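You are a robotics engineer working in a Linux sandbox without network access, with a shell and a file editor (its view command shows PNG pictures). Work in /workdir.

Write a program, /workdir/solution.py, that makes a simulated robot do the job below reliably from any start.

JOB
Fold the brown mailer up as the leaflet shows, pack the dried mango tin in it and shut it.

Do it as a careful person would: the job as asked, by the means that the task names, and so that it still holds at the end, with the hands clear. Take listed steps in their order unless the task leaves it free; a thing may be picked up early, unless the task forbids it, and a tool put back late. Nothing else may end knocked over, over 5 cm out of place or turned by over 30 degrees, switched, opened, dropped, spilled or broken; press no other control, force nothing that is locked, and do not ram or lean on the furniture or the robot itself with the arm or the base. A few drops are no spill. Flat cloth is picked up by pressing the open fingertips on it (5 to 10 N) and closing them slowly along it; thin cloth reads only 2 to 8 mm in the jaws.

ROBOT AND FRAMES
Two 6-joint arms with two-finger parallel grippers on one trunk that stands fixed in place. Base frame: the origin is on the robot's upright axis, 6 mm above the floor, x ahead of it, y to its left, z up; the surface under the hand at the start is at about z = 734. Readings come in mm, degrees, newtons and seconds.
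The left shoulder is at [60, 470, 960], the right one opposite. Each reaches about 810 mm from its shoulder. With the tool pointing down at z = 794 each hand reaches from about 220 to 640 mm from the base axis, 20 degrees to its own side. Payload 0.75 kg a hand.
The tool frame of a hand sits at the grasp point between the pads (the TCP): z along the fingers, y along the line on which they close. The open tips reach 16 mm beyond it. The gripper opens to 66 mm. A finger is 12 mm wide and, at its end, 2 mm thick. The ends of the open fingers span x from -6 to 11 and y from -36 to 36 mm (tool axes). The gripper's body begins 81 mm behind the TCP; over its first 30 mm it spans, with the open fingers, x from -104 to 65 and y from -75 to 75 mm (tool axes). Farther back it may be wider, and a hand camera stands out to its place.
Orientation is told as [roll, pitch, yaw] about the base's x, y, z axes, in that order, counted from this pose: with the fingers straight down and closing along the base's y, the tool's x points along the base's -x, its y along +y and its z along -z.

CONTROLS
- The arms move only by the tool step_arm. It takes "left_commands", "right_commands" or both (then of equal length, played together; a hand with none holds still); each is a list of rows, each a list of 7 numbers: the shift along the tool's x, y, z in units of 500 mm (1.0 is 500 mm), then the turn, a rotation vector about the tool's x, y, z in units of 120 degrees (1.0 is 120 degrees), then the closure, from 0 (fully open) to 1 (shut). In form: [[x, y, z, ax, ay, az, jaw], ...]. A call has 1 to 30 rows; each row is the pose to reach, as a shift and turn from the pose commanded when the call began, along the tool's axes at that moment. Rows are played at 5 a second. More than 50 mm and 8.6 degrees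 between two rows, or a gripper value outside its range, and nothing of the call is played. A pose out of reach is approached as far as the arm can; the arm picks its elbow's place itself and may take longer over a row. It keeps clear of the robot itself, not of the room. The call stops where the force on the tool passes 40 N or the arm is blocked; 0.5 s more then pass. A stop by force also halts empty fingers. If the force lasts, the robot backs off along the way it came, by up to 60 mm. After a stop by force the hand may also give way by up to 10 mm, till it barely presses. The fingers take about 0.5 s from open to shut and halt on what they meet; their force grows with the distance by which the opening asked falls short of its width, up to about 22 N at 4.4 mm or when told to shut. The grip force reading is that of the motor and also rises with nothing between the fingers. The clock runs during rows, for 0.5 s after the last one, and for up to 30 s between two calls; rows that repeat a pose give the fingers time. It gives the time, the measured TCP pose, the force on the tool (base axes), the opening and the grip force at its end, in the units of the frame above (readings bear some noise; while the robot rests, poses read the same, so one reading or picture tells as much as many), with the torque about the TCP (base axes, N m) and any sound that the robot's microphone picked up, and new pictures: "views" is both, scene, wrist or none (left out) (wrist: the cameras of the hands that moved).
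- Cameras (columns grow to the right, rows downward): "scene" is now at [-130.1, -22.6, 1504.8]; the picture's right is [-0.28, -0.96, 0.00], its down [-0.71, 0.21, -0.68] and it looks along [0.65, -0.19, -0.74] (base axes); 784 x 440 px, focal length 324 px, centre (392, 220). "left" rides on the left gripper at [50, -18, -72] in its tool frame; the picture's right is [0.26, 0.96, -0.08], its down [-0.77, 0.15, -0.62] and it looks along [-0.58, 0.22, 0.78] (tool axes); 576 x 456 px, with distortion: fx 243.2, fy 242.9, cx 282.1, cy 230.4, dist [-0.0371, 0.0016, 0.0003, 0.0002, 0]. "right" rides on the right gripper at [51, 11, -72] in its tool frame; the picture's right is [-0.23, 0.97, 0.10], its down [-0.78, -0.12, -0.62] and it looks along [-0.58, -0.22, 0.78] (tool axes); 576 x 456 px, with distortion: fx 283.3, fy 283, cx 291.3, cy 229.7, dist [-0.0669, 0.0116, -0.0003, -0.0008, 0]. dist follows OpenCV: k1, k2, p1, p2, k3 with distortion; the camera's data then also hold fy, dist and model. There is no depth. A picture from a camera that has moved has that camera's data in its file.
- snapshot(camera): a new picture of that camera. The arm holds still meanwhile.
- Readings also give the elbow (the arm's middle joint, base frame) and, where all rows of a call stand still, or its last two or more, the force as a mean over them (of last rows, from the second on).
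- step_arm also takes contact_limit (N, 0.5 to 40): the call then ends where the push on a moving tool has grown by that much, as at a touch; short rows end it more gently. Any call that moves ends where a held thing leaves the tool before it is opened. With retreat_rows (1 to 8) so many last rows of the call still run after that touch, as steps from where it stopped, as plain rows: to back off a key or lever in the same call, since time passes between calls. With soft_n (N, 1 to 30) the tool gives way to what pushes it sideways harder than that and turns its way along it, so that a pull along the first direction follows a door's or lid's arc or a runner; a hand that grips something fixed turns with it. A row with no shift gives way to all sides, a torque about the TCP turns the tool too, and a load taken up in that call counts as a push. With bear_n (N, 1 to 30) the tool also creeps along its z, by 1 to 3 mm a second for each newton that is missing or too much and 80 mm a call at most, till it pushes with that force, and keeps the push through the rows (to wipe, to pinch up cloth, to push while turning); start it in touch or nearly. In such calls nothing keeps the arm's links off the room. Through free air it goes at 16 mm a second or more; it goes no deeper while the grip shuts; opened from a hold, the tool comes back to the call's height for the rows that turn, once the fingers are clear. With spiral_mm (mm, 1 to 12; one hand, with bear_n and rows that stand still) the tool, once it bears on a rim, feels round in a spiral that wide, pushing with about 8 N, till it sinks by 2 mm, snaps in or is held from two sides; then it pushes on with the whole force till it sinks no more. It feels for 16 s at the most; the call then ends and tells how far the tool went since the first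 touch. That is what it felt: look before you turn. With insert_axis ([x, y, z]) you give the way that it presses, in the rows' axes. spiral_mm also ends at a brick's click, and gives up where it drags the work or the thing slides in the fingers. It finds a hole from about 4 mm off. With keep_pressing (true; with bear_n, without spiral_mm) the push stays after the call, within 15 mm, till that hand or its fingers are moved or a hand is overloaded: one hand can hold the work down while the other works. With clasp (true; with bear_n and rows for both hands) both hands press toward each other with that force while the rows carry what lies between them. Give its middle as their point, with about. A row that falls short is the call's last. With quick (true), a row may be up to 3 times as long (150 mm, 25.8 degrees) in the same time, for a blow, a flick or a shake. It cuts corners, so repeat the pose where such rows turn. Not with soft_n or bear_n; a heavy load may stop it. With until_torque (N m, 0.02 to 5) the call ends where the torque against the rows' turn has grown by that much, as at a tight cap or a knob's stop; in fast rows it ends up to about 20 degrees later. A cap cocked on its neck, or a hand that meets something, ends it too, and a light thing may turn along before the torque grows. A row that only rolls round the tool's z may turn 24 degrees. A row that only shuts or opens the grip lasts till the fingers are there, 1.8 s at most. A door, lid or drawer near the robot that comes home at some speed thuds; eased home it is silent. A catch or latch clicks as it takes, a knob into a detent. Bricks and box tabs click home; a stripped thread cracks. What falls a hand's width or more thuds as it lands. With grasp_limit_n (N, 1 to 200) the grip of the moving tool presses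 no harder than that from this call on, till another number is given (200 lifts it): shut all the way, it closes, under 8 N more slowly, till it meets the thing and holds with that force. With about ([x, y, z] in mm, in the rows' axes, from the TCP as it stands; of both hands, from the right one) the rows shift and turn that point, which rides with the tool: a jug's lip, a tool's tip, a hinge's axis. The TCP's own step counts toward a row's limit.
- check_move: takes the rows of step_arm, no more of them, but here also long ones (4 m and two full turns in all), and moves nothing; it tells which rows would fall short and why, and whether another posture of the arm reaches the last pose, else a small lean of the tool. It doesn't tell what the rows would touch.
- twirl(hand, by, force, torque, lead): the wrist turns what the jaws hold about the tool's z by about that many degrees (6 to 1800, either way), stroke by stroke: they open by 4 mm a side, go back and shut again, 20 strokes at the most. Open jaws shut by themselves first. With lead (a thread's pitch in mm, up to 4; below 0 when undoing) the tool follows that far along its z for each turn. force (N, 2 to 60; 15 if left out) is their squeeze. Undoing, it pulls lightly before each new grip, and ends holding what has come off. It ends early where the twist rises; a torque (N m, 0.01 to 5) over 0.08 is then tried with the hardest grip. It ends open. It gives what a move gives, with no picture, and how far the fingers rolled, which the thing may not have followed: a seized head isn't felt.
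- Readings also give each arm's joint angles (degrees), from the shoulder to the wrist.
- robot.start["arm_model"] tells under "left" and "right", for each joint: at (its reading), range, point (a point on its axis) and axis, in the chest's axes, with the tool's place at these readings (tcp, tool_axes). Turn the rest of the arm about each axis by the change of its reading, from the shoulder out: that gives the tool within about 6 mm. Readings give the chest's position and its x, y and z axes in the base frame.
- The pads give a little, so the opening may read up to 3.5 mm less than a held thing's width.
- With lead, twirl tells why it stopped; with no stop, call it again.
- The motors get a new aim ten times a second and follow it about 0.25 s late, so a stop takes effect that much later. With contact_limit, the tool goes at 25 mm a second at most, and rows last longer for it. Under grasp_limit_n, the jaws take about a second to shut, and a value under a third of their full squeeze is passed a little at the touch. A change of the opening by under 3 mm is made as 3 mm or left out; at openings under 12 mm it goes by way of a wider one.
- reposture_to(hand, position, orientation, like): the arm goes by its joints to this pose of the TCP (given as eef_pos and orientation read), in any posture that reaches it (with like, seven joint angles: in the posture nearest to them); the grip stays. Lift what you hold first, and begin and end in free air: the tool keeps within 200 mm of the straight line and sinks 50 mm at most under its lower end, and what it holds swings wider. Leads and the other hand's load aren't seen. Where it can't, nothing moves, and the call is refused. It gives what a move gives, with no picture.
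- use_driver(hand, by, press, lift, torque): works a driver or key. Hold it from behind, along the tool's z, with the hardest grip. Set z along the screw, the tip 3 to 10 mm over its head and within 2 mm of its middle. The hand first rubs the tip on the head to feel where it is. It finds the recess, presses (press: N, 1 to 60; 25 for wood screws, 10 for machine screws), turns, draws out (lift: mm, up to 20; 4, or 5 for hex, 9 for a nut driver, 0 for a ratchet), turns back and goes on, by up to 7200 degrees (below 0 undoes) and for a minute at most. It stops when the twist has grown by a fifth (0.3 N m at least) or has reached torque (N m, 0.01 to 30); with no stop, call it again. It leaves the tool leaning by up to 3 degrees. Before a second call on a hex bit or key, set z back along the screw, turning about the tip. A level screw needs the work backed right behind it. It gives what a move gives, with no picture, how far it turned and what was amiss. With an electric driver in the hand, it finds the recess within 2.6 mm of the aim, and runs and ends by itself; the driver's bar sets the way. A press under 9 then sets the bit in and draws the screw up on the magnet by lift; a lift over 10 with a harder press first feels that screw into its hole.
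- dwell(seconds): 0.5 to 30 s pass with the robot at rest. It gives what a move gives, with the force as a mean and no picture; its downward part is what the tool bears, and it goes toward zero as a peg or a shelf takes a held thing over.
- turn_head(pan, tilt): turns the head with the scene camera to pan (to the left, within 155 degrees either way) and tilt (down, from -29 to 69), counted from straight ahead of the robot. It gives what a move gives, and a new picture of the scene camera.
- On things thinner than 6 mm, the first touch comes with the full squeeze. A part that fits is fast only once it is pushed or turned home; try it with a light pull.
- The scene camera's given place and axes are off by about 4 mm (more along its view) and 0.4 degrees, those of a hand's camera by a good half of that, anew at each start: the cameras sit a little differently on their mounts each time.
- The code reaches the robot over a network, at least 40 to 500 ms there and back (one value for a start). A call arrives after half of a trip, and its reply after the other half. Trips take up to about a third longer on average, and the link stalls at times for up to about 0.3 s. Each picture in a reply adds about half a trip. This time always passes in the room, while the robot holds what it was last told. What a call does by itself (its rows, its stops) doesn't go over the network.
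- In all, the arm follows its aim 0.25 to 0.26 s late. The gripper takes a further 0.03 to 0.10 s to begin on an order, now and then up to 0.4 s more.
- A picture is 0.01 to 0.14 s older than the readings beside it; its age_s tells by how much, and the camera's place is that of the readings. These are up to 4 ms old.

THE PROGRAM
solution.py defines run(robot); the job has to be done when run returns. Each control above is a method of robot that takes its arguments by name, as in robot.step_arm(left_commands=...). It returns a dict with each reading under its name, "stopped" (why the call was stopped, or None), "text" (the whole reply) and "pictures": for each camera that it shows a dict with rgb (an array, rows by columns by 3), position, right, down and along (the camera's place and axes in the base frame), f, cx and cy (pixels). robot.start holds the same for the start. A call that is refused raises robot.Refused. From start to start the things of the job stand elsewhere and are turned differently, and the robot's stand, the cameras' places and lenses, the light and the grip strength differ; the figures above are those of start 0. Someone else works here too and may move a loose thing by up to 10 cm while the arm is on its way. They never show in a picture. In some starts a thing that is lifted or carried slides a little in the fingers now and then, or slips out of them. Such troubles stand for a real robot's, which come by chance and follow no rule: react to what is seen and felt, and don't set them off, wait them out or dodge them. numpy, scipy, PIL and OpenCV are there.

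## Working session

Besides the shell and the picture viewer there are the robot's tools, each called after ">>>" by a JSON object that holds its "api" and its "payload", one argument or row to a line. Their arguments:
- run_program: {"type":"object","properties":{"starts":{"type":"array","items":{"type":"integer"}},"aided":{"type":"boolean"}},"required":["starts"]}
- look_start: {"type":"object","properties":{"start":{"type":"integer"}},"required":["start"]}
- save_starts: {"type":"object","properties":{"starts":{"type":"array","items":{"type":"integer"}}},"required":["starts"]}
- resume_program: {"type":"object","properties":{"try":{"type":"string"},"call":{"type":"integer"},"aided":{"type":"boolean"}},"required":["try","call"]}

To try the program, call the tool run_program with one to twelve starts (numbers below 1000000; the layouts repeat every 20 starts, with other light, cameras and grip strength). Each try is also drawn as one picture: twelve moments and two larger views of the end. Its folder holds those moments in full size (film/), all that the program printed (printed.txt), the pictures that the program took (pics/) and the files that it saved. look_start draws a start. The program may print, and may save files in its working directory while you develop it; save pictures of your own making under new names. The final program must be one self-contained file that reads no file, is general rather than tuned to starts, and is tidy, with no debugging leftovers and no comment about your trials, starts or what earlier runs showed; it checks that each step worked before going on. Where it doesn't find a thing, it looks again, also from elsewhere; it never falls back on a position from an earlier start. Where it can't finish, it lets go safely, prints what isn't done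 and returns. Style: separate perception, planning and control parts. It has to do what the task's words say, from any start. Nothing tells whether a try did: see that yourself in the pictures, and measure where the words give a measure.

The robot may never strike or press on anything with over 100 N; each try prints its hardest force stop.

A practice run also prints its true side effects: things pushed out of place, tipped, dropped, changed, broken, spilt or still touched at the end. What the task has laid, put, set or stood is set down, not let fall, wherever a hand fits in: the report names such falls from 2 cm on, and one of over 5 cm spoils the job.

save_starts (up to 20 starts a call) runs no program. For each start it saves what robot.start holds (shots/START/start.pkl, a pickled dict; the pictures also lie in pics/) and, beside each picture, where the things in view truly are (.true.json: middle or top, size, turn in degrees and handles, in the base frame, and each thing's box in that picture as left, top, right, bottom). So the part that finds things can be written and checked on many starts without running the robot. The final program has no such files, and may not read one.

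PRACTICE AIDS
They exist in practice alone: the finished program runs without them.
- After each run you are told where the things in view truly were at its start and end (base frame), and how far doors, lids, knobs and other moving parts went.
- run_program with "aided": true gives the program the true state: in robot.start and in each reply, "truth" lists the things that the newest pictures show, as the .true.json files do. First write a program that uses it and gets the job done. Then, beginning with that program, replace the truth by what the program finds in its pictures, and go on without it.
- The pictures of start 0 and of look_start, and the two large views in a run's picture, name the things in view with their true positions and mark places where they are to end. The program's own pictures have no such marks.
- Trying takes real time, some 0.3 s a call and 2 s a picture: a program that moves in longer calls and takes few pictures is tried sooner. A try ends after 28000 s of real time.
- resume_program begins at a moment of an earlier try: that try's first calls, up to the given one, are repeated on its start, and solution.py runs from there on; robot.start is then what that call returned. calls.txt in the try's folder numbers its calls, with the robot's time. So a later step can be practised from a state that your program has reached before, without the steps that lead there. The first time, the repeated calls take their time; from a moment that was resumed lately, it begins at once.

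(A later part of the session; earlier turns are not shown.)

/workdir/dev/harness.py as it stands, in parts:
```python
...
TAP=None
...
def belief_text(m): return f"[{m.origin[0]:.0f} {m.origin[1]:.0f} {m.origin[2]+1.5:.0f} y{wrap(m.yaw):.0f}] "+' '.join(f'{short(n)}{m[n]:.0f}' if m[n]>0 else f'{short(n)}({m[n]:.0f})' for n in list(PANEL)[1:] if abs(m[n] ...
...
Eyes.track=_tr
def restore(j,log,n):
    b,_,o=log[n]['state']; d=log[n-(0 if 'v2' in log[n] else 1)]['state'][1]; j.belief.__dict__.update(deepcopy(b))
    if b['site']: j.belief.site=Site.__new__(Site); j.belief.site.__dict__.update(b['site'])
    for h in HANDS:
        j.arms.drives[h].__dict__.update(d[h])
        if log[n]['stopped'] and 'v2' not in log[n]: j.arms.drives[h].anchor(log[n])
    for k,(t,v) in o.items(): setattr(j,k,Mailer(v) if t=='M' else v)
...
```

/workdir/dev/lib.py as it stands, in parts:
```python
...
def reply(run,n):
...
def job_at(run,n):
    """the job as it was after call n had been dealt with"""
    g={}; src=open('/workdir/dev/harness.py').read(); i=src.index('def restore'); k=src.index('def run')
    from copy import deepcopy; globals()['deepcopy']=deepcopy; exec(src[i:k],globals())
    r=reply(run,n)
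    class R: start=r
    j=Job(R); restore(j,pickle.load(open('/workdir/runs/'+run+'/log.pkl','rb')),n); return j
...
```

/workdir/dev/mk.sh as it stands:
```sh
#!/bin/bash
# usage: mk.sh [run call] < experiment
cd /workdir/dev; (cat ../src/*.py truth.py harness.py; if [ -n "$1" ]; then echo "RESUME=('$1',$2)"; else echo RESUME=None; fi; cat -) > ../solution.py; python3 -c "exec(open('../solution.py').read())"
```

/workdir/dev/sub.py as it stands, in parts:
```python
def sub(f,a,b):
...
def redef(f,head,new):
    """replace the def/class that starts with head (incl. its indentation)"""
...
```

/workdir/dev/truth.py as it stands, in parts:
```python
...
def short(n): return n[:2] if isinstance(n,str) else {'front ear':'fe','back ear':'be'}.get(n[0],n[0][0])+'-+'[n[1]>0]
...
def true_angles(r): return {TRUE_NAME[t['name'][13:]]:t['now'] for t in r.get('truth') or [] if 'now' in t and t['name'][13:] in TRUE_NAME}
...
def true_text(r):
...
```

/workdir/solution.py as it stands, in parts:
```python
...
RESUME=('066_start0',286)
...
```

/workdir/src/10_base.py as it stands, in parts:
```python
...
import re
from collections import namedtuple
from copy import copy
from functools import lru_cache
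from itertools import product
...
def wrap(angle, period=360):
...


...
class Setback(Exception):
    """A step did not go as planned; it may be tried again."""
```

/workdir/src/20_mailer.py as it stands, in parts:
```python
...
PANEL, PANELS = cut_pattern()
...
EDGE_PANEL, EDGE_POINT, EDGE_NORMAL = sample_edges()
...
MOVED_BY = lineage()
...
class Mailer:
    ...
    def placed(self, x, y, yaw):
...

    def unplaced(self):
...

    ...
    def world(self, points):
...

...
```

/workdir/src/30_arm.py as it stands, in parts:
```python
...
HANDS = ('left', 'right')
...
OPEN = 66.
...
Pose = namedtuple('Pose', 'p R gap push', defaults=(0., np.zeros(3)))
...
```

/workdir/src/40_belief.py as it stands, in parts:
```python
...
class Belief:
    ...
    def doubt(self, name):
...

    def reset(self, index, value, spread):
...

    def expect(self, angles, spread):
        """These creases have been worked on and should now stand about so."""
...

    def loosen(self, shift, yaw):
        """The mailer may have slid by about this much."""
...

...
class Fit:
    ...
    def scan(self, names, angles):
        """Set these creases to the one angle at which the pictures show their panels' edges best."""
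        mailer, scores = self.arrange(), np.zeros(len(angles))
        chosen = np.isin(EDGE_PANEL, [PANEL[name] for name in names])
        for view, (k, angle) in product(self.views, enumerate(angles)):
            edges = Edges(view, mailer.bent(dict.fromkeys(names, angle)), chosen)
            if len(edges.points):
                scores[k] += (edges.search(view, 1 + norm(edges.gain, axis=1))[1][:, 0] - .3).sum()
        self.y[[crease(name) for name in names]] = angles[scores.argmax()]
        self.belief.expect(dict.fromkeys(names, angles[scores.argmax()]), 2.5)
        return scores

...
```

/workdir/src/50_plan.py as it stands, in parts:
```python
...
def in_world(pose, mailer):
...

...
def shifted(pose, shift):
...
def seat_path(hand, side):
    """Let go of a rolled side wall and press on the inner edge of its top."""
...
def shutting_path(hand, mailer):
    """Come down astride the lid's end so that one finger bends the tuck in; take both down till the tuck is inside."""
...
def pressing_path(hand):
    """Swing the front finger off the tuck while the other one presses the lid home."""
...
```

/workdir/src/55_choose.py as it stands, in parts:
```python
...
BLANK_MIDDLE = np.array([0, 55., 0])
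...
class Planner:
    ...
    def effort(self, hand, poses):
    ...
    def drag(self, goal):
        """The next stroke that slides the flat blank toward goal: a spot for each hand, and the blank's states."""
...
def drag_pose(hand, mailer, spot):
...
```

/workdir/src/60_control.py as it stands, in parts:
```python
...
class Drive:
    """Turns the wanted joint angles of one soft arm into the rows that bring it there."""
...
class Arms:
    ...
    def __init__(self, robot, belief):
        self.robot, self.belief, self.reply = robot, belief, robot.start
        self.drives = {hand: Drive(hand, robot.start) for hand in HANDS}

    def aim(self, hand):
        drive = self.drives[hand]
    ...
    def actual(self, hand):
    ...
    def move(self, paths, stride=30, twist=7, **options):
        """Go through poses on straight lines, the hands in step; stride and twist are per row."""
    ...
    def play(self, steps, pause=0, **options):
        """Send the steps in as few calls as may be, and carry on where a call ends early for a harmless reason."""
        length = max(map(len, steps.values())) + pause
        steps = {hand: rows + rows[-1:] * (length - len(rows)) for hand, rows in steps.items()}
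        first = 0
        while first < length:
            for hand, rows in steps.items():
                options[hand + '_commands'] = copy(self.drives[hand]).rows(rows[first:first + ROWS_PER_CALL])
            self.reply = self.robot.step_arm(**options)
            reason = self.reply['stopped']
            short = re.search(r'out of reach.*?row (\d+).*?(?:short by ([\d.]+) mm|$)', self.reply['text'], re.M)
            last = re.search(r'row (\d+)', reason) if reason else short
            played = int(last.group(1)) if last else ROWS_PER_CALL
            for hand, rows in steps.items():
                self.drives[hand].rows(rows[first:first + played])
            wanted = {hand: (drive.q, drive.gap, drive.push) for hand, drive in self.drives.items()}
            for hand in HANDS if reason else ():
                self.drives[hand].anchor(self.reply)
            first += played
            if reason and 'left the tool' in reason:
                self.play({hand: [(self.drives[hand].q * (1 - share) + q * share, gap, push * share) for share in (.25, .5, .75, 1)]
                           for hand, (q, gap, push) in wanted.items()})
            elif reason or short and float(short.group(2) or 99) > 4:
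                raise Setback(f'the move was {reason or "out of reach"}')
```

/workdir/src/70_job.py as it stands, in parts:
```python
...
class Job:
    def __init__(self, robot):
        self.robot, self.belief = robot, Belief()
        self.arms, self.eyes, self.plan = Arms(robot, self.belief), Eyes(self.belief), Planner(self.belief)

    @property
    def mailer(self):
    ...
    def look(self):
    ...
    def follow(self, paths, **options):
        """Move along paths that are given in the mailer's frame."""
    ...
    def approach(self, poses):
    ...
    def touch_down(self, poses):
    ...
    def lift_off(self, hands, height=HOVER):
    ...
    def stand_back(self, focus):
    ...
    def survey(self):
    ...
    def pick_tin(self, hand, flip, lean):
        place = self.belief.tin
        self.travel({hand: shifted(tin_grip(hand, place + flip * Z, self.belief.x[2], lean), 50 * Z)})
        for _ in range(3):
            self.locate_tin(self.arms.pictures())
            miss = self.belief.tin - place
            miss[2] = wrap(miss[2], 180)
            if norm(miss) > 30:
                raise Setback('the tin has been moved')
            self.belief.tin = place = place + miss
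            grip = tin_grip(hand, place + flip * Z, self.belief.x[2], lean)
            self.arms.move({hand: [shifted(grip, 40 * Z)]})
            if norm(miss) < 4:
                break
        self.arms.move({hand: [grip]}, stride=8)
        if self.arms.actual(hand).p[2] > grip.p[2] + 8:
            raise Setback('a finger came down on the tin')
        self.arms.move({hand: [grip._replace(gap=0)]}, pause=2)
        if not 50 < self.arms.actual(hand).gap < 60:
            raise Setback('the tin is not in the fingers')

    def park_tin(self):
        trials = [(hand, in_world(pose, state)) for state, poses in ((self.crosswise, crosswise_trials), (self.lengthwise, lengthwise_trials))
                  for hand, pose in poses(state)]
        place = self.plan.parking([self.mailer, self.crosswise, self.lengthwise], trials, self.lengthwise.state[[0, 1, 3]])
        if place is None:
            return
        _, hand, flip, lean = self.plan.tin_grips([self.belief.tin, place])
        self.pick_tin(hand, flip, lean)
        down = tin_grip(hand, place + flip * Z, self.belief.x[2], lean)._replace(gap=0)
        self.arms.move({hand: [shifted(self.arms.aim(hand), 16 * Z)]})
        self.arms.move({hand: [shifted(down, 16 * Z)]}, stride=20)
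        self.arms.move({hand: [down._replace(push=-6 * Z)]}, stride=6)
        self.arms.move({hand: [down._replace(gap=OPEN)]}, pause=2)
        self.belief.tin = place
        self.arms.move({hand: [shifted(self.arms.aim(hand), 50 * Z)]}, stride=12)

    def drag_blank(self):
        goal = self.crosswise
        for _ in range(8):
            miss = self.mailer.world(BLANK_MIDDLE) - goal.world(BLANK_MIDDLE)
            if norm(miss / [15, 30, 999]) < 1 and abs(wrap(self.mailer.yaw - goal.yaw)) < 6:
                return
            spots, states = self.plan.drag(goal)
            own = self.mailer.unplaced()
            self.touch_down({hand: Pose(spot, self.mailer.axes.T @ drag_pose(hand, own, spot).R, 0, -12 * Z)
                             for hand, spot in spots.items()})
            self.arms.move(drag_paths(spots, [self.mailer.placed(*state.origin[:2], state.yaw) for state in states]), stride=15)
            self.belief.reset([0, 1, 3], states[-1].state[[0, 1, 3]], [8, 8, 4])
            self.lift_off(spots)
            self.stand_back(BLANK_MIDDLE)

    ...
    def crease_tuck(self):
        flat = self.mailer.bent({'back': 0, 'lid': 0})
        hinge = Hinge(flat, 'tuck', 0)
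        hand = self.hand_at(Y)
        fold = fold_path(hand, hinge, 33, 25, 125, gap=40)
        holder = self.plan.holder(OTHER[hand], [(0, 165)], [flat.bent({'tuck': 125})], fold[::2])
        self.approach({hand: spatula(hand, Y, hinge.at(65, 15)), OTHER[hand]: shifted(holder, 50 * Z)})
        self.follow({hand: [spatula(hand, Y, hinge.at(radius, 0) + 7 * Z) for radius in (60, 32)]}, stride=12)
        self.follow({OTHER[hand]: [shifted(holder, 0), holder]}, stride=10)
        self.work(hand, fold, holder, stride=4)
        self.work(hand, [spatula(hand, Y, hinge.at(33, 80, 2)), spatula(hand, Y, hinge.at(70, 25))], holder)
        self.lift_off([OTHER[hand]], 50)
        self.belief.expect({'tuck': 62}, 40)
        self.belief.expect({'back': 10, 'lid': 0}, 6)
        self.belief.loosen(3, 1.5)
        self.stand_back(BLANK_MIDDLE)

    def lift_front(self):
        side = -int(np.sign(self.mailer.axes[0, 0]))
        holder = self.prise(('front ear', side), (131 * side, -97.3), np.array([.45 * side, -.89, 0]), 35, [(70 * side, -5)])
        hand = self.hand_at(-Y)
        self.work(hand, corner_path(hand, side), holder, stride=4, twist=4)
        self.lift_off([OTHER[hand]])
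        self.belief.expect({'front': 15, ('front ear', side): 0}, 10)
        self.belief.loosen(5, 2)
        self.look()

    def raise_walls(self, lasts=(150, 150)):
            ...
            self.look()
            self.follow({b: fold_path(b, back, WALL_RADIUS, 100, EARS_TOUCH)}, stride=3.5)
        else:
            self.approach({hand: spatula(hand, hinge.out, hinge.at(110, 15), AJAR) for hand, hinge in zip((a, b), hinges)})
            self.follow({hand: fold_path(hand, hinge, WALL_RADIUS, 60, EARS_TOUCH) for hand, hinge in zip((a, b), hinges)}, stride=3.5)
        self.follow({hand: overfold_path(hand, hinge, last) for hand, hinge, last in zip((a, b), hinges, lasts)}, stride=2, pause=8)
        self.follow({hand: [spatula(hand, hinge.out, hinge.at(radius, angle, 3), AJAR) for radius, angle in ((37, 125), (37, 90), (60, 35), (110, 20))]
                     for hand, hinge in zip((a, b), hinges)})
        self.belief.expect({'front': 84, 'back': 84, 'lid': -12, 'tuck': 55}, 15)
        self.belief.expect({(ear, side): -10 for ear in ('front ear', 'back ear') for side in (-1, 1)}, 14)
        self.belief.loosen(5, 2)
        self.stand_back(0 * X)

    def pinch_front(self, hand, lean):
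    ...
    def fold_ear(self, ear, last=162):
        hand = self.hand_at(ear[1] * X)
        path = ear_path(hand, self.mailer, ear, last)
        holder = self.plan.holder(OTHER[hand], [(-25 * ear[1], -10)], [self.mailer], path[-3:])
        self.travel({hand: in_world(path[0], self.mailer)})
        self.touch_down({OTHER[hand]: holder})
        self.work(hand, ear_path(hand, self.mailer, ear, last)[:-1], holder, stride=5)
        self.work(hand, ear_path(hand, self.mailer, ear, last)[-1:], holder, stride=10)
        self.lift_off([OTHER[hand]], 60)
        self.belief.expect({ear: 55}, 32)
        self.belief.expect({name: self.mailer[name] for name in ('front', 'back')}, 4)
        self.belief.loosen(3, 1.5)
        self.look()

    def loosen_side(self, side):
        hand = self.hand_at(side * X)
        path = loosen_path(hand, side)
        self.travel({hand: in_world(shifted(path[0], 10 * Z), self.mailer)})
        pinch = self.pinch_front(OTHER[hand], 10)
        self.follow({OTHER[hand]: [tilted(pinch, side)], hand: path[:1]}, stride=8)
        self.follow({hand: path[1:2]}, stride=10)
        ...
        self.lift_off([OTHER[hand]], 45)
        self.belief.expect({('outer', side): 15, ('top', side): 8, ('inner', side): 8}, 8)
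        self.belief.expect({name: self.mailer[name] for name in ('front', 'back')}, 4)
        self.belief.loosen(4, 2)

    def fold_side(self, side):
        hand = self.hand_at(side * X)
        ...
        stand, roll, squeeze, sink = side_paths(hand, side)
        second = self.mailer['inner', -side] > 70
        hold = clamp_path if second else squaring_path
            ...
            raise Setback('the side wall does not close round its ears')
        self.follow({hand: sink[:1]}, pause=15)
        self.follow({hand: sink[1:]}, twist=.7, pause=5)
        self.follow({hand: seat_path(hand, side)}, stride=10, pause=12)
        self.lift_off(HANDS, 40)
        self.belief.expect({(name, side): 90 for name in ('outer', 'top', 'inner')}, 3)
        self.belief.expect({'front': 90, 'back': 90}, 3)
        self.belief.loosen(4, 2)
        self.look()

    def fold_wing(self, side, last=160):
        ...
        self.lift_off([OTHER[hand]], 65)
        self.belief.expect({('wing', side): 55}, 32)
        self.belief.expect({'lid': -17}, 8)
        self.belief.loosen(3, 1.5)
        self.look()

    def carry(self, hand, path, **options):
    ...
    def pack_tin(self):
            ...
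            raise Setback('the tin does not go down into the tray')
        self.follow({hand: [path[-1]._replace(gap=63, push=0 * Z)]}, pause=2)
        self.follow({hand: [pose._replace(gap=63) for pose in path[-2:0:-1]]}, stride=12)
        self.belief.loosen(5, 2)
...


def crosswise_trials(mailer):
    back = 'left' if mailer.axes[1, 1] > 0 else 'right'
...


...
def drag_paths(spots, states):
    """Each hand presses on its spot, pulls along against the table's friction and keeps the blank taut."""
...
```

```bash
cd /workdir && cp -r src /tmp/src_bak1 && python3 - <<'E'
exec(open('/workdir/dev/sub.py').read())
s=open('src/70_job.py').read()
i=s.index('def crosswise_trials'); tail=s[i:]
open('src/55_choose.py','a').write(tail.rstrip('\n')+'\n\n\n')
open('src/70_job.py','w').write(s[:i])
sub(10,"from collections import namedtuple","from collections import Counter, namedtuple")
sub(10,"import lru_cache","import lru_cache, partial")
sub(60,"        self.drives = {hand: Drive(hand, robot.start) for hand in HANDS}\n","        self.drives = {hand: Drive(hand, robot.start) for hand in HANDS}\n        self.clicks = 0\n")
sub(60,"            reason = self.reply['stopped']\n","            self.clicks += str(self.reply.get('heard')).count('click')\n            reason = self.reply['stopped']\n")
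sub(40,"        chosen = np.isin(EDGE_PANEL, [PANEL[name] for name in names])\n",
"""        later = [PANEL[name] for name in self.vague if name not in names and self.belief.doubt(name) > 5]
        chosen = (MOVED_BY[:, PANEL[names[0]]] & ~MOVED_BY[:, later].any(1))[EDGE_PANEL]
""")
# the steps no longer look for themselves
sub(70,"""        self.belief.expect({'tuck': 62}, 40)
        self.belief.expect({'back': 10, 'lid': 0}, 6)
        self.belief.loosen(3, 1.5)
        self.stand_back(BLANK_MIDDLE)
""","")
sub(70,"""        self.belief.expect({'front': 15, ('front ear', side): 0}, 10)
        self.belief.loosen(5, 2)
        self.look()
""","")
sub(70,"""        self.belief.expect({'front': 84, 'back': 84, 'lid': -12, 'tuck': 55}, 15)
        self.belief.expect({(ear, side): -10 for ear in ('front ear', 'back ear') for side in (-1, 1)}, 14)
        self.belief.loosen(5, 2)
        self.stand_back(0 * X)
""","")
sub(70,"""[8, 8, 4])
        self.stand_back(0 * X)
""","""[8, 8, 4])
""")
sub(70,"""        self.belief.expect({ear: 55}, 32)
        self.belief.expect({name: self.mailer[name] for name in ('front', 'back')}, 4)
        self.belief.loosen(3, 1.5)
        self.look()
""","")
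sub(70,"""        self.belief.expect({('outer', side): 15, ('top', side): 8, ('inner', side): 8}, 8)
        self.belief.expect({name: self.mailer[name] for name in ('front', 'back')}, 4)
        self.belief.loosen(4, 2)
""","")
sub(70,"""        self.follow({hand: sink[:1]}, pause=15)
        self.follow({hand: sink[1:]}, twist=.7, pause=5)
        self.follow({hand: seat_path(hand, side)}, stride=10, pause=12)
        self.lift_off(HANDS, 40)
        self.belief.expect({(name, side): 90 for name in ('outer', 'top', 'inner')}, 3)
        self.belief.expect({'front': 90, 'back': 90}, 3)
        self.belief.loosen(4, 2)
        self.look()
""","""        self.arms.clicks = 0
        self.follow({hand: sink[:1]}, pause=15)
        self.follow({hand: sink[1:]}, twist=.7, pause=5)
        if not self.arms.clicks:
            raise Setback('the tabs do not click into their slots')
        self.locked.add(side)
        self.follow({hand: seat_path(hand, side)}, stride=10, pause=12)
        self.lift_off(HANDS, 40)
""")
sub(70,"second = self.mailer['inner', -side] > 70","second = -side in self.locked")
sub(70,"""        self.belief.expect({('wing', side): 55}, 32)
        self.belief.expect({'lid': -17}, 8)
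        self.belief.loosen(3, 1.5)
        self.look()
""","")
sub(70,"""        self.follow({hand: [path[-1]._replace(gap=63, push=0 * Z)]}, pause=2)
""","""        self.packed = True
        self.follow({hand: [path[-1]._replace(gap=63, push=0 * Z)]}, pause=2)
""")
sub(70,"""        self.belief.loosen(5, 2)
        self.look()
""","""
    def shut_lid(self):
        hand = min(HANDS, key=lambda hand: self.plan.effort(hand, [in_world(pose, self.mailer) for pose in shutting_path(hand, self.mailer)]))
        self.approach({hand: shutting_path(hand, self.mailer)[0]})
        self.follow({hand: shutting_path(hand, self.mailer) + pressing_path(hand)}, stride=4, twist=3, pause=8)
        self.lift_off([hand], 40)
""")
sub(70,"Planner(self.belief)\n","Planner(self.belief)\n        self.locked, self.parked, self.packed = set(), False, False\n")
redef(70,"    def drag_blank",'''    def drag_blank(self):
        spots, states = self.plan.drag(self.crosswise)
        own = self.mailer.unplaced()
        self.touch_down({hand: Pose(spot, self.mailer.axes.T @ drag_pose(hand, own, spot).R, 0, -12 * Z)
                         for hand, spot in spots.items()})
        self.arms.move(drag_paths(spots, [self.mailer.placed(*state.origin[:2], state.yaw) for state in states]), stride=15)
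        self.belief.reset([0, 1, 3], states[-1].state[[0, 1, 3]], [8, 8, 4])
        self.lift_off(spots)
''')
sub(70,"""        if place is None:
            return
""","""        self.parked = place is None
        if self.parked:
            return
""")
sub(70,"        self.belief.tin = place\n        self.arms.move({hand: [shifted(self.arms.aim(hand), 50","        self.belief.tin, self.parked = place, True\n        self.arms.move({hand: [shifted(self.arms.aim(hand), 50")
s=open('src/70_job.py').read().rstrip('\n')+'''

    def lies_at(self, goal, point, slack=1):
        miss = np.r_[(self.mailer.world(point) - goal.world(point))[:2], wrap(self.mailer.yaw - goal.yaw)]
        return (abs(miss) < np.multiply([15, 30, 7], slack)).all()

    def undone(self):
        """The steps that are still to do, in their order."""
        mailer = self.mailer
        walls = {name: around(mailer[name], 10) for name in ('front', 'back', 'lid', 'tuck')}
        if not self.parked:
            yield Step('put the tin aside', self.park_tin, {})
        if min(mailer['front'], mailer['back']) < 62:
            if mailer['front'] < 40 and not self.lies_at(self.crosswise, BLANK_MIDDLE, 1 if mailer['back'] < 5 else 2):
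                yield Step('lay the blank straight', self.drag_blank, {})
            if mailer['tuck'] < 30:
                if mailer['back'] < 5:
                    yield Step('get the lid off the table', self.lift_lid, {'back': (-3, 30)})
                yield Step('crease the tuck', self.crease_tuck, {'back': (-3, 30), 'lid': (-15, 15), 'tuck': (-20, 110)})
            if mailer['front'] < 6:
                yield Step('get the front wall off the table', self.lift_front,
                           {'front': (-3, 45), **dict.fromkeys(EARS[2:], (-30, 40))})
            yield Step('raise the front and back walls', self.raise_walls,
                       {'front': (-3, 110), 'back': (-3, 110), 'lid': (-50, 40), 'tuck': (10, 90), **dict.fromkeys(EARS, (-50, 30))})
        if not self.packed and not self.lies_at(self.lengthwise, 0 * X, 1.7):
            yield Step('turn the tray to face the robot', partial(self.place_tray, self.lengthwise), walls)
        for ear in EARS:
            if ear[1] not in self.locked and mailer[ear] < 68:
                yield Step(f'fold {called(ear)} in', partial(self.fold_ear, ear), {**walls, ear: (-35, 125)})
        for side in sorted({-1, 1} - self.locked):
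            names = [(name, side) for name in ('outer', 'top', 'inner')]
            if mailer[names[0]] < 5:
                yield Step(f'get {called(("side", side))} off the table', partial(self.loosen_side, side),
                           {**walls, **dict.fromkeys(names, (-3, 40))})
            yield Step(f'roll {called(("side", side))} over and lock it', partial(self.fold_side, side),
                       {**walls, 'front': (65, 100), 'back': (65, 100), **dict.fromkeys(names, (-3, 100))})
        for side in (-1, 1):
            if mailer['wing', side] < 76:
                yield Step(f'fold {called(("wing", side))}', partial(self.fold_wing, side), {'lid': (-40, 10), ('wing', side): (-25, 125)})
        if not self.packed:
            yield Step('pack the tin', self.pack_tin, {'lid': walls['lid']})
        if mailer['lid'] < 85:
            yield Step('shut the lid', self.shut_lid, {'lid': (-30, 96), 'tuck': (-10, 110)})

    def back_off(self):
        """Let go, and draw the fingers out the way they point."""
        for hand in HANDS:
            pose = self.arms.actual(hand)
            if pose.p[2] < self.belief.x[2] + 135:
                free = pose._replace(gap=OPEN if pose.gap > 30 else 40 if pose.gap > 1 else 0)
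                self.arms.move({hand: [free, shifted(free, 15 * Z - 50 * pose.R[:, 2])]}, stride=12)

    def inspect(self, ranges):
        for name, (low, high) in ranges.items():
            self.belief.expect({name: (low + high) / 2}, (high - low) / 5)
        for side in self.locked:
            self.belief.expect(dict.fromkeys(['front', 'back'] + [(name, side) for name in LOCKED], 90), 2)
        self.belief.loosen(4, 2)
        self.stand_back(BLANK_MIDDLE * (self.mailer['back'] < 40))

    def complete(self):
        tries = Counter()
        while step := next(self.undone(), None):
            tries[step.name] += 1
            if tries[step.name] > ATTEMPTS:
                return
            self.attempt(step)

    def attempt(self, step):
        try:
            step.action()
        except Setback as setback:
            print(f'Trying to {step.name}: {setback}.')
            self.back_off()
        self.inspect(step.ranges)


ATTEMPTS = 5
EARS = list(product(('back ear', 'front ear'), (-1, 1)))
LOCKED = ('front ear', 'back ear', 'outer', 'top', 'inner')
Step = namedtuple('Step', 'name action ranges')


def around(value, reach):
    return value - reach, value + reach


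def called(part):
    return f'the {"left" if part[1] < 0 else "right"} {part[0]}'


'''
open('src/70_job.py','w').write(s)
E
grep -n "fold_ear\|fold_side\|loosen_side" runs/05[1-9]*/printed.txt runs/06*/printed.txt | head -3; ls runs/054_start0; grep -v '^ *$' runs/054_start0/printed.txt | grep look | cut -c1-200 | tail -9;  grep -v '^ *$' runs/063_start0/printed.txt | grep look | cut -c1-130
```

```text
calls.txt
film
film.png
log.pkl
pics
printed.txt
solution.py
#146 370s look q0.81 [371 6 736 y-86] fr81 ba71 li(-12) tu48 fe-(-11) be-(-5) fe+88 be+86 o+10 t+3 i+3 | [377 9 735 y-86 t0] fr81 ba71 li(-13) tu50 fe-(-11) be-(-6) fe+88 be+86 o+10 t+8
#149 380s look q0.80 [372 6 736 y-87] fr81 ba71 li(-12) tu48 fe-(-11) be-(-5) fe+88 be+86 o+10 t+3 i+3 | [377 9 735 y-86 t0] fr81 ba71 li(-13) fe-(-11) fe+88 be+86 o+10 t+8
#156 400s look q0.86 [372 6 736 y-87] fr82 ba71 li(-12) tu48 fe-86 be-(-5) fe+88 be+86 o+10 t+3 i+3 | [377 9 735 y-86 t0] fr82 ba71 li(-13) fe-87 be-(-6) fe+88 be+86 o+10
#159 406s look q0.79 [372 6 736 y-87] fr82 ba71 li(-12) tu48 fe-86 be-(-5) fe+88 be+86 o+10 t+3 i+3 | [377 9 735 y-86 t0] fr82 ba71 li(-13) fe-87 be-(-6) fe+88 be+86 o+10 t+8
#166 426s look q0.84 [372 7 736 y-87] fr82 ba71 li(-12) tu48 fe-86 be-89 fe+88 be+86 o+10 t+3 i+3 | [378 10 735 y-86 t0] fr82 ba71 li(-13) fe-87 be-88 fe+88 be+86 o+10 t+8
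#168 432s look q0.77 [352 -46 736 y-77] fr82 ba71 li(-12) tu48 fe-85 be-89 fe+88 be+86 o+10 t+4 i+3 | [358 -42 735 y-77 t0] li(-13) fe-87 be-88 fe+59 be+85 o+7 t+7
#168 433s look q0.83 [373 7 736 y-87] fr82 ba71 li(-12) tu48 fe-86 be-89 fe+88 be+86 o+10 t+3 i+4 | [378 10 735 y-86 t0] fr82 ba71
#180 480s look q0.88 [375 9 736 y-87] fr89 ba88 li(-12) tu48 fe-86 be-89 fe+88 be+86 o+89 t+90 i+90 | [380 12 735 y-87 t0] fr88 li
#183 493s look q0.74 [375 9 736 y-87] fr89 ba88 li(-12) tu48 fe-86 be-89 fe+88 be+86 o+89 t+89 i+90 | [380 12 735 y-87 t0] fr88 ba
#192 518s look q0.78 [373 8 736 y-87] fr90 ba88 li(-12) tu48 fe-86 be-89 o-12 t-6 i-6 fe+88 be+86 o+89 t+88 i+91 | [378 10 735 y-8
#203 566s look q0.82 [376 10 736 y-87] fr88 ba89 li(-12) tu48 fe-86 be-89 o-89 t-93 i-93 fe+88 be+86 o+89 t+88 i+91 | [381 13 735 
#205 571s look q0.94 [376 10 736 y-87] fr88 ba89 li(-12) tu49 fe-86 be-89 o-89 t-93 i-94 fe+88 be+86 o+89 t+88 i+91 | [381 13 735 
```

```bash
cd /workdir && python3 - <<'E'
exec(open('/workdir/dev/sub.py').read())
sub(70,"EARS = list(product(('back ear', 'front ear'), (-1, 1)))","EARS = [(ear, side) for side in (1, -1) for ear in ('front ear', 'back ear')]")
sub(70,"EARS[2:]","EARS[::2]")
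s=open('dev/harness.py').read()
s=s.replace("def restore(","""_att=Job.attempt
def _at(self,step):
    print(f'STEP #{TAP.n} {TAP.last["time"]:.0f}s {step.name}'); _att(self,step)
    m=self.mailer; a=true_angles(TAP.last)
    print('  =>',true_text(TAP.last) if a else belief_text(m),'WRONG '*any(abs(m[n]-a[n])>9 for n in a)+' '.join(f'{short(n)}{m[n]:.0f}' for n in a if abs(m[n]-a[n])>9))
Job.attempt=_at
def restore(""")
open('dev/harness.py','w').write(s)
open('dev/steps.sh','w').write('''#!/bin/bash
# steps.sh k : step summary of the last k runs
for d in $(ls -d /workdir/runs/* | tail -${1:-1}); do echo "== $(basename $d)"; grep -v '^ *$' $d/printed.txt | grep -v ' look q' | grep -v 'left the tool' | awk '/^STEP/{sub("STEP ","");printf "%s%s",nl,$0;nl="\\n";next}{gsub(/ +/," ");sub(/Trying to [^:]*:/," FAIL");printf "%s",substr($0,1,150)}END{print ""}' | sed 's/ the / /g' | tail -${2:-99}; done
''')
E
chmod +x dev/steps.sh
cat > dev/full.py <<'E'
ATTEMPTS=3
def main(j):
    if not RESUME: j.survey()
    j.complete()
    print('\nSTEP END',[s.name for s in j.undone()])
E
dev/mk.sh < dev/full.py
```

```text
(no output)
```

>>> {"api": "run_program", "payload": {
  "starts": [1,2,3,4],
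  "aided": true
}}

```text
start 1: the program ran to its end; ended at 233 s after 88 calls; force stops 0; side effects: mailer is still touched; picture: runs/068_start1/film.png
truly, at the start (base frame, mm): brown mailer middle [432.0, 305.0, 738.0], turned 150.0 degrees; dried mango tin middle [296.0, -53.0, 754.0], turned -97.0 degrees; brown mailer inside top [430.0, 302.0, 740.0], turned 150.0 degrees; brown mailer right front ear middle [375.0, 432.0, 738.0], turned to -0.0 degrees (shut 90.0, open 0.0); brown mailer right wall top middle [304.0, 378.0, 738.0], turned to -0.0 degrees (shut 90.0, open 0.0); brown mailer right inner wall middle [278.0, 393.0, 738.0], turned to -0.0 degrees (shut 90.0, open 0.0); brown mailer right outer wall middle [330.0, 363.0, 738.0], turned to -0.0 degrees (shut 90.0, open 0.0); brown mailer front wall middle [473.0, 377.0, 738.0], turned to 0.0 degrees (shut 90.0, open 0.0); brown mailer right back ear middle [294.0, 290.0, 738.0], turned to 0.0 degrees (shut 90.0, open 0.0); brown mailer tuck flap middle [312.0, 95.0, 738.0], turned to -0.0 degrees (shut 90.0, open 0.0); brown mailer back wall middle [391.0, 233.0, 738.0], turned to -0.0 degrees (shut 90.0, open 0.0); brown mailer lid middle [351.0, 162.0, 738.0], turned to -0.0 degrees (shut 90.0, open 0.0); brown mailer left lid wing middle [436.0, 112.0, 738.0], turned to 0.0 degrees (shut 90.0, open 0.0); brown mailer right lid wing middle [264.0, 210.0, 738.0], turned to 0.0 degrees (shut 90.0, open 0.0); brown mailer left front ear middle [570.0, 321.0, 738.0], turned to -0.0 degrees (shut 90.0, open 0.0); brown mailer left outer wall middle [534.0, 247.0, 738.0], turned to -0.0 degrees (shut 90.0, open 0.0)
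truly, at the end (base frame, mm): brown mailer middle [383.0, 71.0, 738.0], turned 175.0 degrees; dried mango tin middle [501.0, -274.0, 754.0], turned -164.0 degrees; brown mailer right outer wall middle [266.0, 81.0, 738.0], turned to 0.0 degrees (shut 90.0, open 0.0); brown mailer right front ear middle [278.0, 162.0, 740.0], turned to 3.2 degrees (shut 90.0, open 0.0); brown mailer right wall top middle [236.0, 83.0, 738.0], turned to -0.0 degrees (shut 90.0, open 0.0); brown mailer right back ear middle [264.0, -1.0, 741.0], turned to 0.1 degrees (shut 90.0, open 0.0); brown mailer right inner wall middle [207.0, 86.0, 738.0], turned to -0.0 degrees (shut 90.0, open 0.0); brown mailer back wall middle [376.0, -12.0, 742.0], turned to 7.1 degrees (shut 90.0, open 0.0); brown mailer front wall middle [390.0, 153.0, 739.0], turned to 0.6 degrees (shut 90.0, open 0.0); brown mailer right lid wing middle [271.0, -84.0, 757.0], turned to 0.1 degrees (shut 90.0, open 0.0); brown mailer lid middle [369.0, -91.0, 757.0], turned to 5.6 degrees (shut 90.0, open 0.0); brown mailer left outer wall middle [500.0, 61.0, 738.0], turned to 0.0 degrees (shut 90.0, open 0.0); brown mailer left back ear middle [488.0, -20.0, 741.0], turned to 0.0 degrees (shut 90.0, open 0.0); brown mailer left front ear middle [501.0, 143.0, 739.0], turned to 0.1 degrees (shut 90.0, open 0.0); brown mailer left wall top middle [530.0, 59.0, 738.0], turned to -0.0 degrees (shut 90.0, open 0.0); brown mailer tuck flap middle [364.0, -150.0, 791.0], turned to 62.4 degrees (shut 90.0, open 0.0)
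truly, parts that move: brown mailer right front ear turns from 90 (shut) to 0 (open) degrees: -0 at the start, -0.1 to 3.2 on the way, 3.2 at the end; brown mailer right wall top turns from 90 (shut) to 0 (open) degrees: -0 at the start, -0 to -0 on the way, -0 at the end; brown mailer right inner wall turns from 90 (shut) to 0 (open) degrees: -0 at the start, -0 to -0 on the way, -0 at the end; brown mailer right outer wall turns from 90 (shut) to 0 (open) degrees: -0 at the start, -0 to 0.1 on the way, 0 at the end; brown mailer front wall turns from 90 (shut) to 0 (open) degrees: 0 at the start, 0 to 1.1 on the way, 0.6 at the end; brown mailer right back ear turns from 90 (shut) to 0 (open) degrees: 0 at the start, 0 to 0.1 on the way, 0.1 at the end; brown mailer tuck flap turns from 90 (shut) to 0 (open) degrees: -0 at the start, -0 to 123.4 on the way, 62.4 at the end; brown mailer back wall turns from 90 (shut) to 0 (open) degrees: -0 at the start, -0 to 28.2 on the way, 7.1 at the end

start 2: the program ran to its end; ended at 198 s after 94 calls; force stops 3, the hardest at 46 N; side effects: none; picture: runs/068_start2/film.png
truly, at the start (base frame, mm): brown mailer middle [327.0, 132.0, 751.0], turned -92.0 degrees; dried mango tin middle [304.0, -140.0, 766.0], turned 36.0 degrees; brown mailer inside top [331.0, 131.0, 752.0], turned -92.0 degrees; brown mailer right inner wall middle [320.0, -45.0, 751.0], turned to 0.0 degrees (shut 90.0, open 0.0); brown mailer right wall top middle [321.0, -16.0, 751.0], turned to 0.0 degrees (shut 90.0, open 0.0); brown mailer right outer wall middle [322.0, 14.0, 751.0], turned to -0.0 degrees (shut 90.0, open 0.0); brown mailer right back ear middle [404.0, 16.0, 751.0], turned to 0.0 degrees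 (shut 90.0, open 0.0); brown mailer right front ear middle [241.0, 22.0, 751.0], turned to -0.0 degrees (shut 90.0, open 0.0); brown mailer right lid wing middle [489.0, 27.0, 751.0], turned to 0.0 degrees (shut 90.0, open 0.0); brown mailer left outer wall middle [331.0, 249.0, 751.0], turned to -0.0 degrees (shut 90.0, open 0.0); brown mailer left back ear middle [412.0, 241.0, 751.0], turned to 0.0 degrees (shut 90.0, open 0.0); brown mailer left wall top middle [332.0, 279.0, 751.0], turned to 0.0 degrees (shut 90.0, open 0.0); brown mailer left inner wall middle [333.0, 308.0, 751.0], turned to 0.0 degrees (shut 90.0, open 0.0); brown mailer back wall middle [410.0, 129.0, 751.0], turned to -0.0 degrees (shut 90.0, open 0.0); brown mailer left front ear middle [249.0, 247.0, 751.0], turned to -0.0 degrees (shut 90.0, open 0.0); brown mailer front wall middle [244.0, 135.0, 751.0], turned to 0.0 degrees (shut 90.0, open 0.0)
truly, at the end (base frame, mm): brown mailer middle [416.0, 89.0, 751.0], turned -180.0 degrees; dried mango tin middle [326.0, -421.0, 766.0], turned 13.0 degrees; brown mailer inside top [416.0, 85.0, 752.0], turned -180.0 degrees; brown mailer tuck flap middle [417.0, -132.0, 802.0], turned to 66.9 degrees (shut 90.0, open 0.0); brown mailer right front ear middle [304.0, 171.0, 751.0], turned to 0.0 degrees (shut 90.0, open 0.0); brown mailer right lid wing middle [318.0, -75.0, 768.0], turned to 0.1 degrees (shut 90.0, open 0.0); brown mailer front wall middle [416.0, 172.0, 751.0], turned to 0.0 degrees (shut 90.0, open 0.0); brown mailer lid middle [417.0, -74.0, 768.0], turned to 5.4 degrees (shut 90.0, open 0.0); brown mailer right outer wall middle [299.0, 89.0, 751.0], turned to 0.0 degrees (shut 90.0, open 0.0); brown mailer right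 wall top middle [269.0, 89.0, 751.0], turned to -0.0 degrees (shut 90.0, open 0.0); brown mailer right inner wall middle [240.0, 89.0, 751.0], turned to -0.0 degrees (shut 90.0, open 0.0); brown mailer right back ear middle [304.0, 7.0, 754.0], turned to 0.1 degrees (shut 90.0, open 0.0); brown mailer back wall middle [416.0, 6.0, 754.0], turned to 6.3 degrees (shut 90.0, open 0.0); brown mailer left lid wing middle [515.0, -75.0, 768.0], turned to 0.1 degrees (shut 90.0, open 0.0); brown mailer left front ear middle [528.0, 171.0, 751.0], turned to 0.0 degrees (shut 90.0, open 0.0); brown mailer left outer wall middle [534.0, 89.0, 751.0], turned to 0.0 degrees (shut 90.0, open 0.0)
truly, parts that move: brown mailer right inner wall turns from 90 (shut) to 0 (open) degrees: 0 at the start, 0 to 0 on the way, -0 at the end; brown mailer right wall top turns from 90 (shut) to 0 (open) degrees: 0 at the start, 0 to 0 on the way, -0 at the end; brown mailer right outer wall turns from 90 (shut) to 0 (open) degrees: -0 at the start, -0 to 0.1 on the way, 0 at the end; brown mailer right back ear turns from 90 (shut) to 0 (open) degrees: 0 at the start, 0 to 0.1 on the way, 0.1 at the end; brown mailer right front ear turns from 90 (shut) to 0 (open) degrees: -0 at the start, -0 to -0 on the way, 0 at the end; brown mailer right lid wing turns from 90 (shut) to 0 (open) degrees: 0 at the start, 0 to 0.1 on the way, 0.1 at the end; brown mailer left outer wall turns from 90 (shut) to 0 (open) degrees: -0 at the start, -0 to -0 on the way, 0 at the end; brown mailer left back ear turns from 90 (shut) to 0 (open) degrees: 0 at the start, 0 to 0.1 on the way, 0.1 at the end

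start 3: the program ran to its end; ended at 211 s after 78 calls; force stops 3, the hardest at 45 N; side effects: none; picture: runs/068_start3/film.png
truly, at the start (base frame, mm): brown mailer middle [368.0, 124.0, 740.0], turned 42.0 degrees; dried mango tin middle [508.0, -125.0, 756.0], turned -83.0 degrees; brown mailer inside top [365.0, 127.0, 742.0], turned 42.0 degrees; brown mailer left front ear middle [338.0, -11.0, 740.0], turned to -0.0 degrees (shut 90.0, open 0.0); brown mailer left inner wall middle [236.0, 7.0, 740.0], turned to 0.0 degrees (shut 90.0, open 0.0); brown mailer left wall top middle [258.0, 27.0, 740.0], turned to 0.0 degrees (shut 90.0, open 0.0); brown mailer left outer wall middle [280.0, 46.0, 740.0], turned to -0.0 degrees (shut 90.0, open 0.0); brown mailer right back ear middle [398.0, 260.0, 740.0], turned to 0.0 degrees (shut 90.0, open 0.0); brown mailer front wall middle [423.0, 62.0, 740.0], turned to 0.0 degrees (shut 90.0, open 0.0); brown mailer right lid wing middle [332.0, 314.0, 740.0], turned to 0.0 degrees (shut 90.0, open 0.0); brown mailer right wall top middle [478.0, 222.0, 740.0], turned to 0.0 degrees (shut 90.0, open 0.0); brown mailer right outer wall middle [456.0, 202.0, 740.0], turned to -0.0 degrees (shut 90.0, open 0.0); brown mailer right inner wall middle [500.0, 241.0, 740.0], turned to 0.0 degrees (shut 90.0, open 0.0); brown mailer back wall middle [313.0, 187.0, 740.0], turned to -0.0 degrees (shut 90.0, open 0.0); brown mailer lid middle [259.0, 247.0, 740.0], turned to -0.0 degrees (shut 90.0, open 0.0); brown mailer left back ear middle [230.0, 111.0, 740.0], turned to 0.0 degrees (shut 90.0, open 0.0)
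truly, at the end (base frame, mm): brown mailer middle [408.0, -68.0, 740.0], turned 5.0 degrees; dried mango tin middle [571.0, -272.0, 756.0], turned -128.0 degrees; brown mailer inside top [407.0, -65.0, 742.0], turned 5.0 degrees; brown mailer tuck flap middle [388.0, 153.0, 788.0], turned to 65.6 degrees (shut 90.0, open 0.0); brown mailer left front ear middle [303.0, -160.0, 740.0], turned to 0.0 degrees (shut 90.0, open 0.0); brown mailer left lid wing middle [295.0, 87.0, 755.0], turned to 0.5 degrees (shut 90.0, open 0.0); brown mailer lid middle [393.0, 94.0, 754.0], turned to 8.0 degrees (shut 90.0, open 0.0); brown mailer front wall middle [415.0, -151.0, 740.0], turned to 0.0 degrees (shut 90.0, open 0.0); brown mailer left outer wall middle [290.0, -79.0, 740.0], turned to 0.0 degrees (shut 90.0, open 0.0); brown mailer left wall top middle [261.0, -81.0, 740.0], turned to -0.0 degrees (shut 90.0, open 0.0); brown mailer left inner wall middle [232.0, -84.0, 740.0], turned to -0.0 degrees (shut 90.0, open 0.0); brown mailer right lid wing middle [492.0, 104.0, 755.0], turned to 0.5 degrees (shut 90.0, open 0.0); brown mailer left back ear middle [289.0, 3.0, 742.0], turned to 0.1 degrees (shut 90.0, open 0.0); brown mailer back wall middle [400.0, 14.0, 742.0], turned to 3.5 degrees (shut 90.0, open 0.0); brown mailer right front ear middle [526.0, -140.0, 740.0], turned to 0.0 degrees (shut 90.0, open 0.0); brown mailer right outer wall middle [525.0, -58.0, 740.0], turned to 0.0 degrees (shut 90.0, open 0.0)
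truly, parts that move: brown mailer left front ear turns from 90 (shut) to 0 (open) degrees: -0 at the start, -0 to -0 on the way, 0 at the end; brown mailer left inner wall turns from 90 (shut) to 0 (open) degrees: 0 at the start, 0 to 0 on the way, -0 at the end; brown mailer left wall top turns from 90 (shut) to 0 (open) degrees: 0 at the start, 0 to 0 on the way, -0 at the end; brown mailer left outer wall turns from 90 (shut) to 0 (open) degrees: -0 at the start, -0 to 0.2 on the way, 0 at the end; brown mailer right back ear turns from 90 (shut) to 0 (open) degrees: 0 at the start, 0 to 0.1 on the way, 0.1 at the end; brown mailer front wall turns from 90 (shut) to 0 (open) degrees: 0 at the start, 0 to 0 on the way, 0 at the end; brown mailer right lid wing turns from 90 (shut) to 0 (open) degrees: 0 at the start, 0 to 0.5 on the way, 0.5 at the end; brown mailer right wall top turns from 90 (shut) to 0 (open) degrees: 0 at the start, 0 to 0 on the way, 0 at the end

start 4: the program ran to its end; ended at 194 s after 86 calls; force stops 3, the hardest at 45 N; side effects: none; picture: runs/068_start4/film.png
truly, at the start (base frame, mm): brown mailer middle [394.0, -13.0, 743.0], turned -46.0 degrees; dried mango tin middle [306.0, -250.0, 759.0], turned 32.0 degrees; brown mailer inside top [396.0, -11.0, 745.0], turned -46.0 degrees; brown mailer left outer wall middle [311.0, 71.0, 743.0], turned to -0.0 degrees (shut 90.0, open 0.0); brown mailer left wall top middle [291.0, 92.0, 743.0], turned to 0.0 degrees (shut 90.0, open 0.0); brown mailer left front ear middle [257.0, 10.0, 743.0], turned to -0.0 degrees (shut 90.0, open 0.0); brown mailer left back ear middle [374.0, 124.0, 743.0], turned to 0.0 degrees (shut 90.0, open 0.0); brown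 mailer left inner wall middle [270.0, 113.0, 743.0], turned to 0.0 degrees (shut 90.0, open 0.0); brown mailer front wall middle [334.0, -71.0, 743.0], turned to 0.0 degrees (shut 90.0, open 0.0); brown mailer back wall middle [453.0, 45.0, 743.0], turned to -0.0 degrees (shut 90.0, open 0.0); brown mailer left lid wing middle [443.0, 173.0, 743.0], turned to 0.0 degrees (shut 90.0, open 0.0); brown mailer lid middle [511.0, 102.0, 743.0], turned to -0.0 degrees (shut 90.0, open 0.0); brown mailer right outer wall middle [476.0, -97.0, 743.0], turned to -0.0 degrees (shut 90.0, open 0.0); brown mailer right front ear middle [414.0, -151.0, 743.0], turned to -0.0 degrees (shut 90.0, open 0.0); brown mailer right back ear middle [530.0, -36.0, 743.0], turned to 0.0 degrees (shut 90.0, open 0.0); brown mailer right wall top middle [497.0, -119.0, 743.0], turned to 0.0 degrees (shut 90.0, open 0.0)
truly, at the end (base frame, mm): brown mailer middle [415.0, -83.0, 744.0], turned -3.0 degrees; dried mango tin middle [252.0, -374.0, 759.0], turned 32.0 degrees; brown mailer inside top [416.0, -79.0, 745.0], turned -3.0 degrees; brown mailer tuck flap middle [426.0, 138.0, 787.0], turned to 68.1 degrees (shut 90.0, open 0.0); brown mailer left front ear middle [299.0, -159.0, 744.0], turned to 0.0 degrees (shut 90.0, open 0.0); brown mailer left lid wing middle [325.0, 86.0, 754.0], turned to 0.2 degrees (shut 90.0, open 0.0); brown mailer front wall middle [411.0, -165.0, 744.0], turned to 0.0 degrees (shut 90.0, open 0.0); brown mailer lid middle [424.0, 80.0, 754.0], turned to 10.9 degrees (shut 90.0, open 0.0); brown mailer left outer wall middle [298.0, -77.0, 744.0], turned to 0.0 degrees (shut 90.0, open 0.0); brown mailer left wall top middle [268.0, -76.0, 744.0],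 turned to -0.0 degrees (shut 90.0, open 0.0); brown mailer left inner wall middle [239.0, -74.0, 744.0], turned to -0.0 degrees (shut 90.0, open 0.0); brown mailer left back ear middle [308.0, 4.0, 744.0], turned to 0.1 degrees (shut 90.0, open 0.0); brown mailer right front ear middle [523.0, -170.0, 744.0], turned to 0.0 degrees (shut 90.0, open 0.0); brown mailer back wall middle [420.0, 0.0, 744.0], turned to 0.0 degrees (shut 90.0, open 0.0); brown mailer right lid wing middle [522.0, 77.0, 754.0], turned to 0.1 degrees (shut 90.0, open 0.0); brown mailer right outer wall middle [533.0, -89.0, 744.0], turned to 0.2 degrees (shut 90.0, open 0.0)
truly, parts that move: brown mailer left outer wall turns from 90 (shut) to 0 (open) degrees: -0 at the start, -0 to 0.1 on the way, 0 at the end; brown mailer left wall top turns from 90 (shut) to 0 (open) degrees: 0 at the start, 0 to 0 on the way, -0 at the end; brown mailer left front ear turns from 90 (shut) to 0 (open) degrees: -0 at the start, -0 to -0 on the way, 0 at the end; brown mailer left back ear turns from 90 (shut) to 0 (open) degrees: 0 at the start, 0 to 0.1 on the way, 0.1 at the end; brown mailer left inner wall turns from 90 (shut) to 0 (open) degrees: 0 at the start, 0 to 0 on the way, -0 at the end; brown mailer front wall turns from 90 (shut) to 0 (open) degrees: 0 at the start, 0 to 0 on the way, 0 at the end; brown mailer back wall turns from 90 (shut) to 0 (open) degrees: -0 at the start, -0 to 15 on the way, 0 at the end; brown mailer left lid wing turns from 90 (shut) to 0 (open) degrees: 0 at the start, 0 to 0.2 on the way, 0.2 at the end
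```

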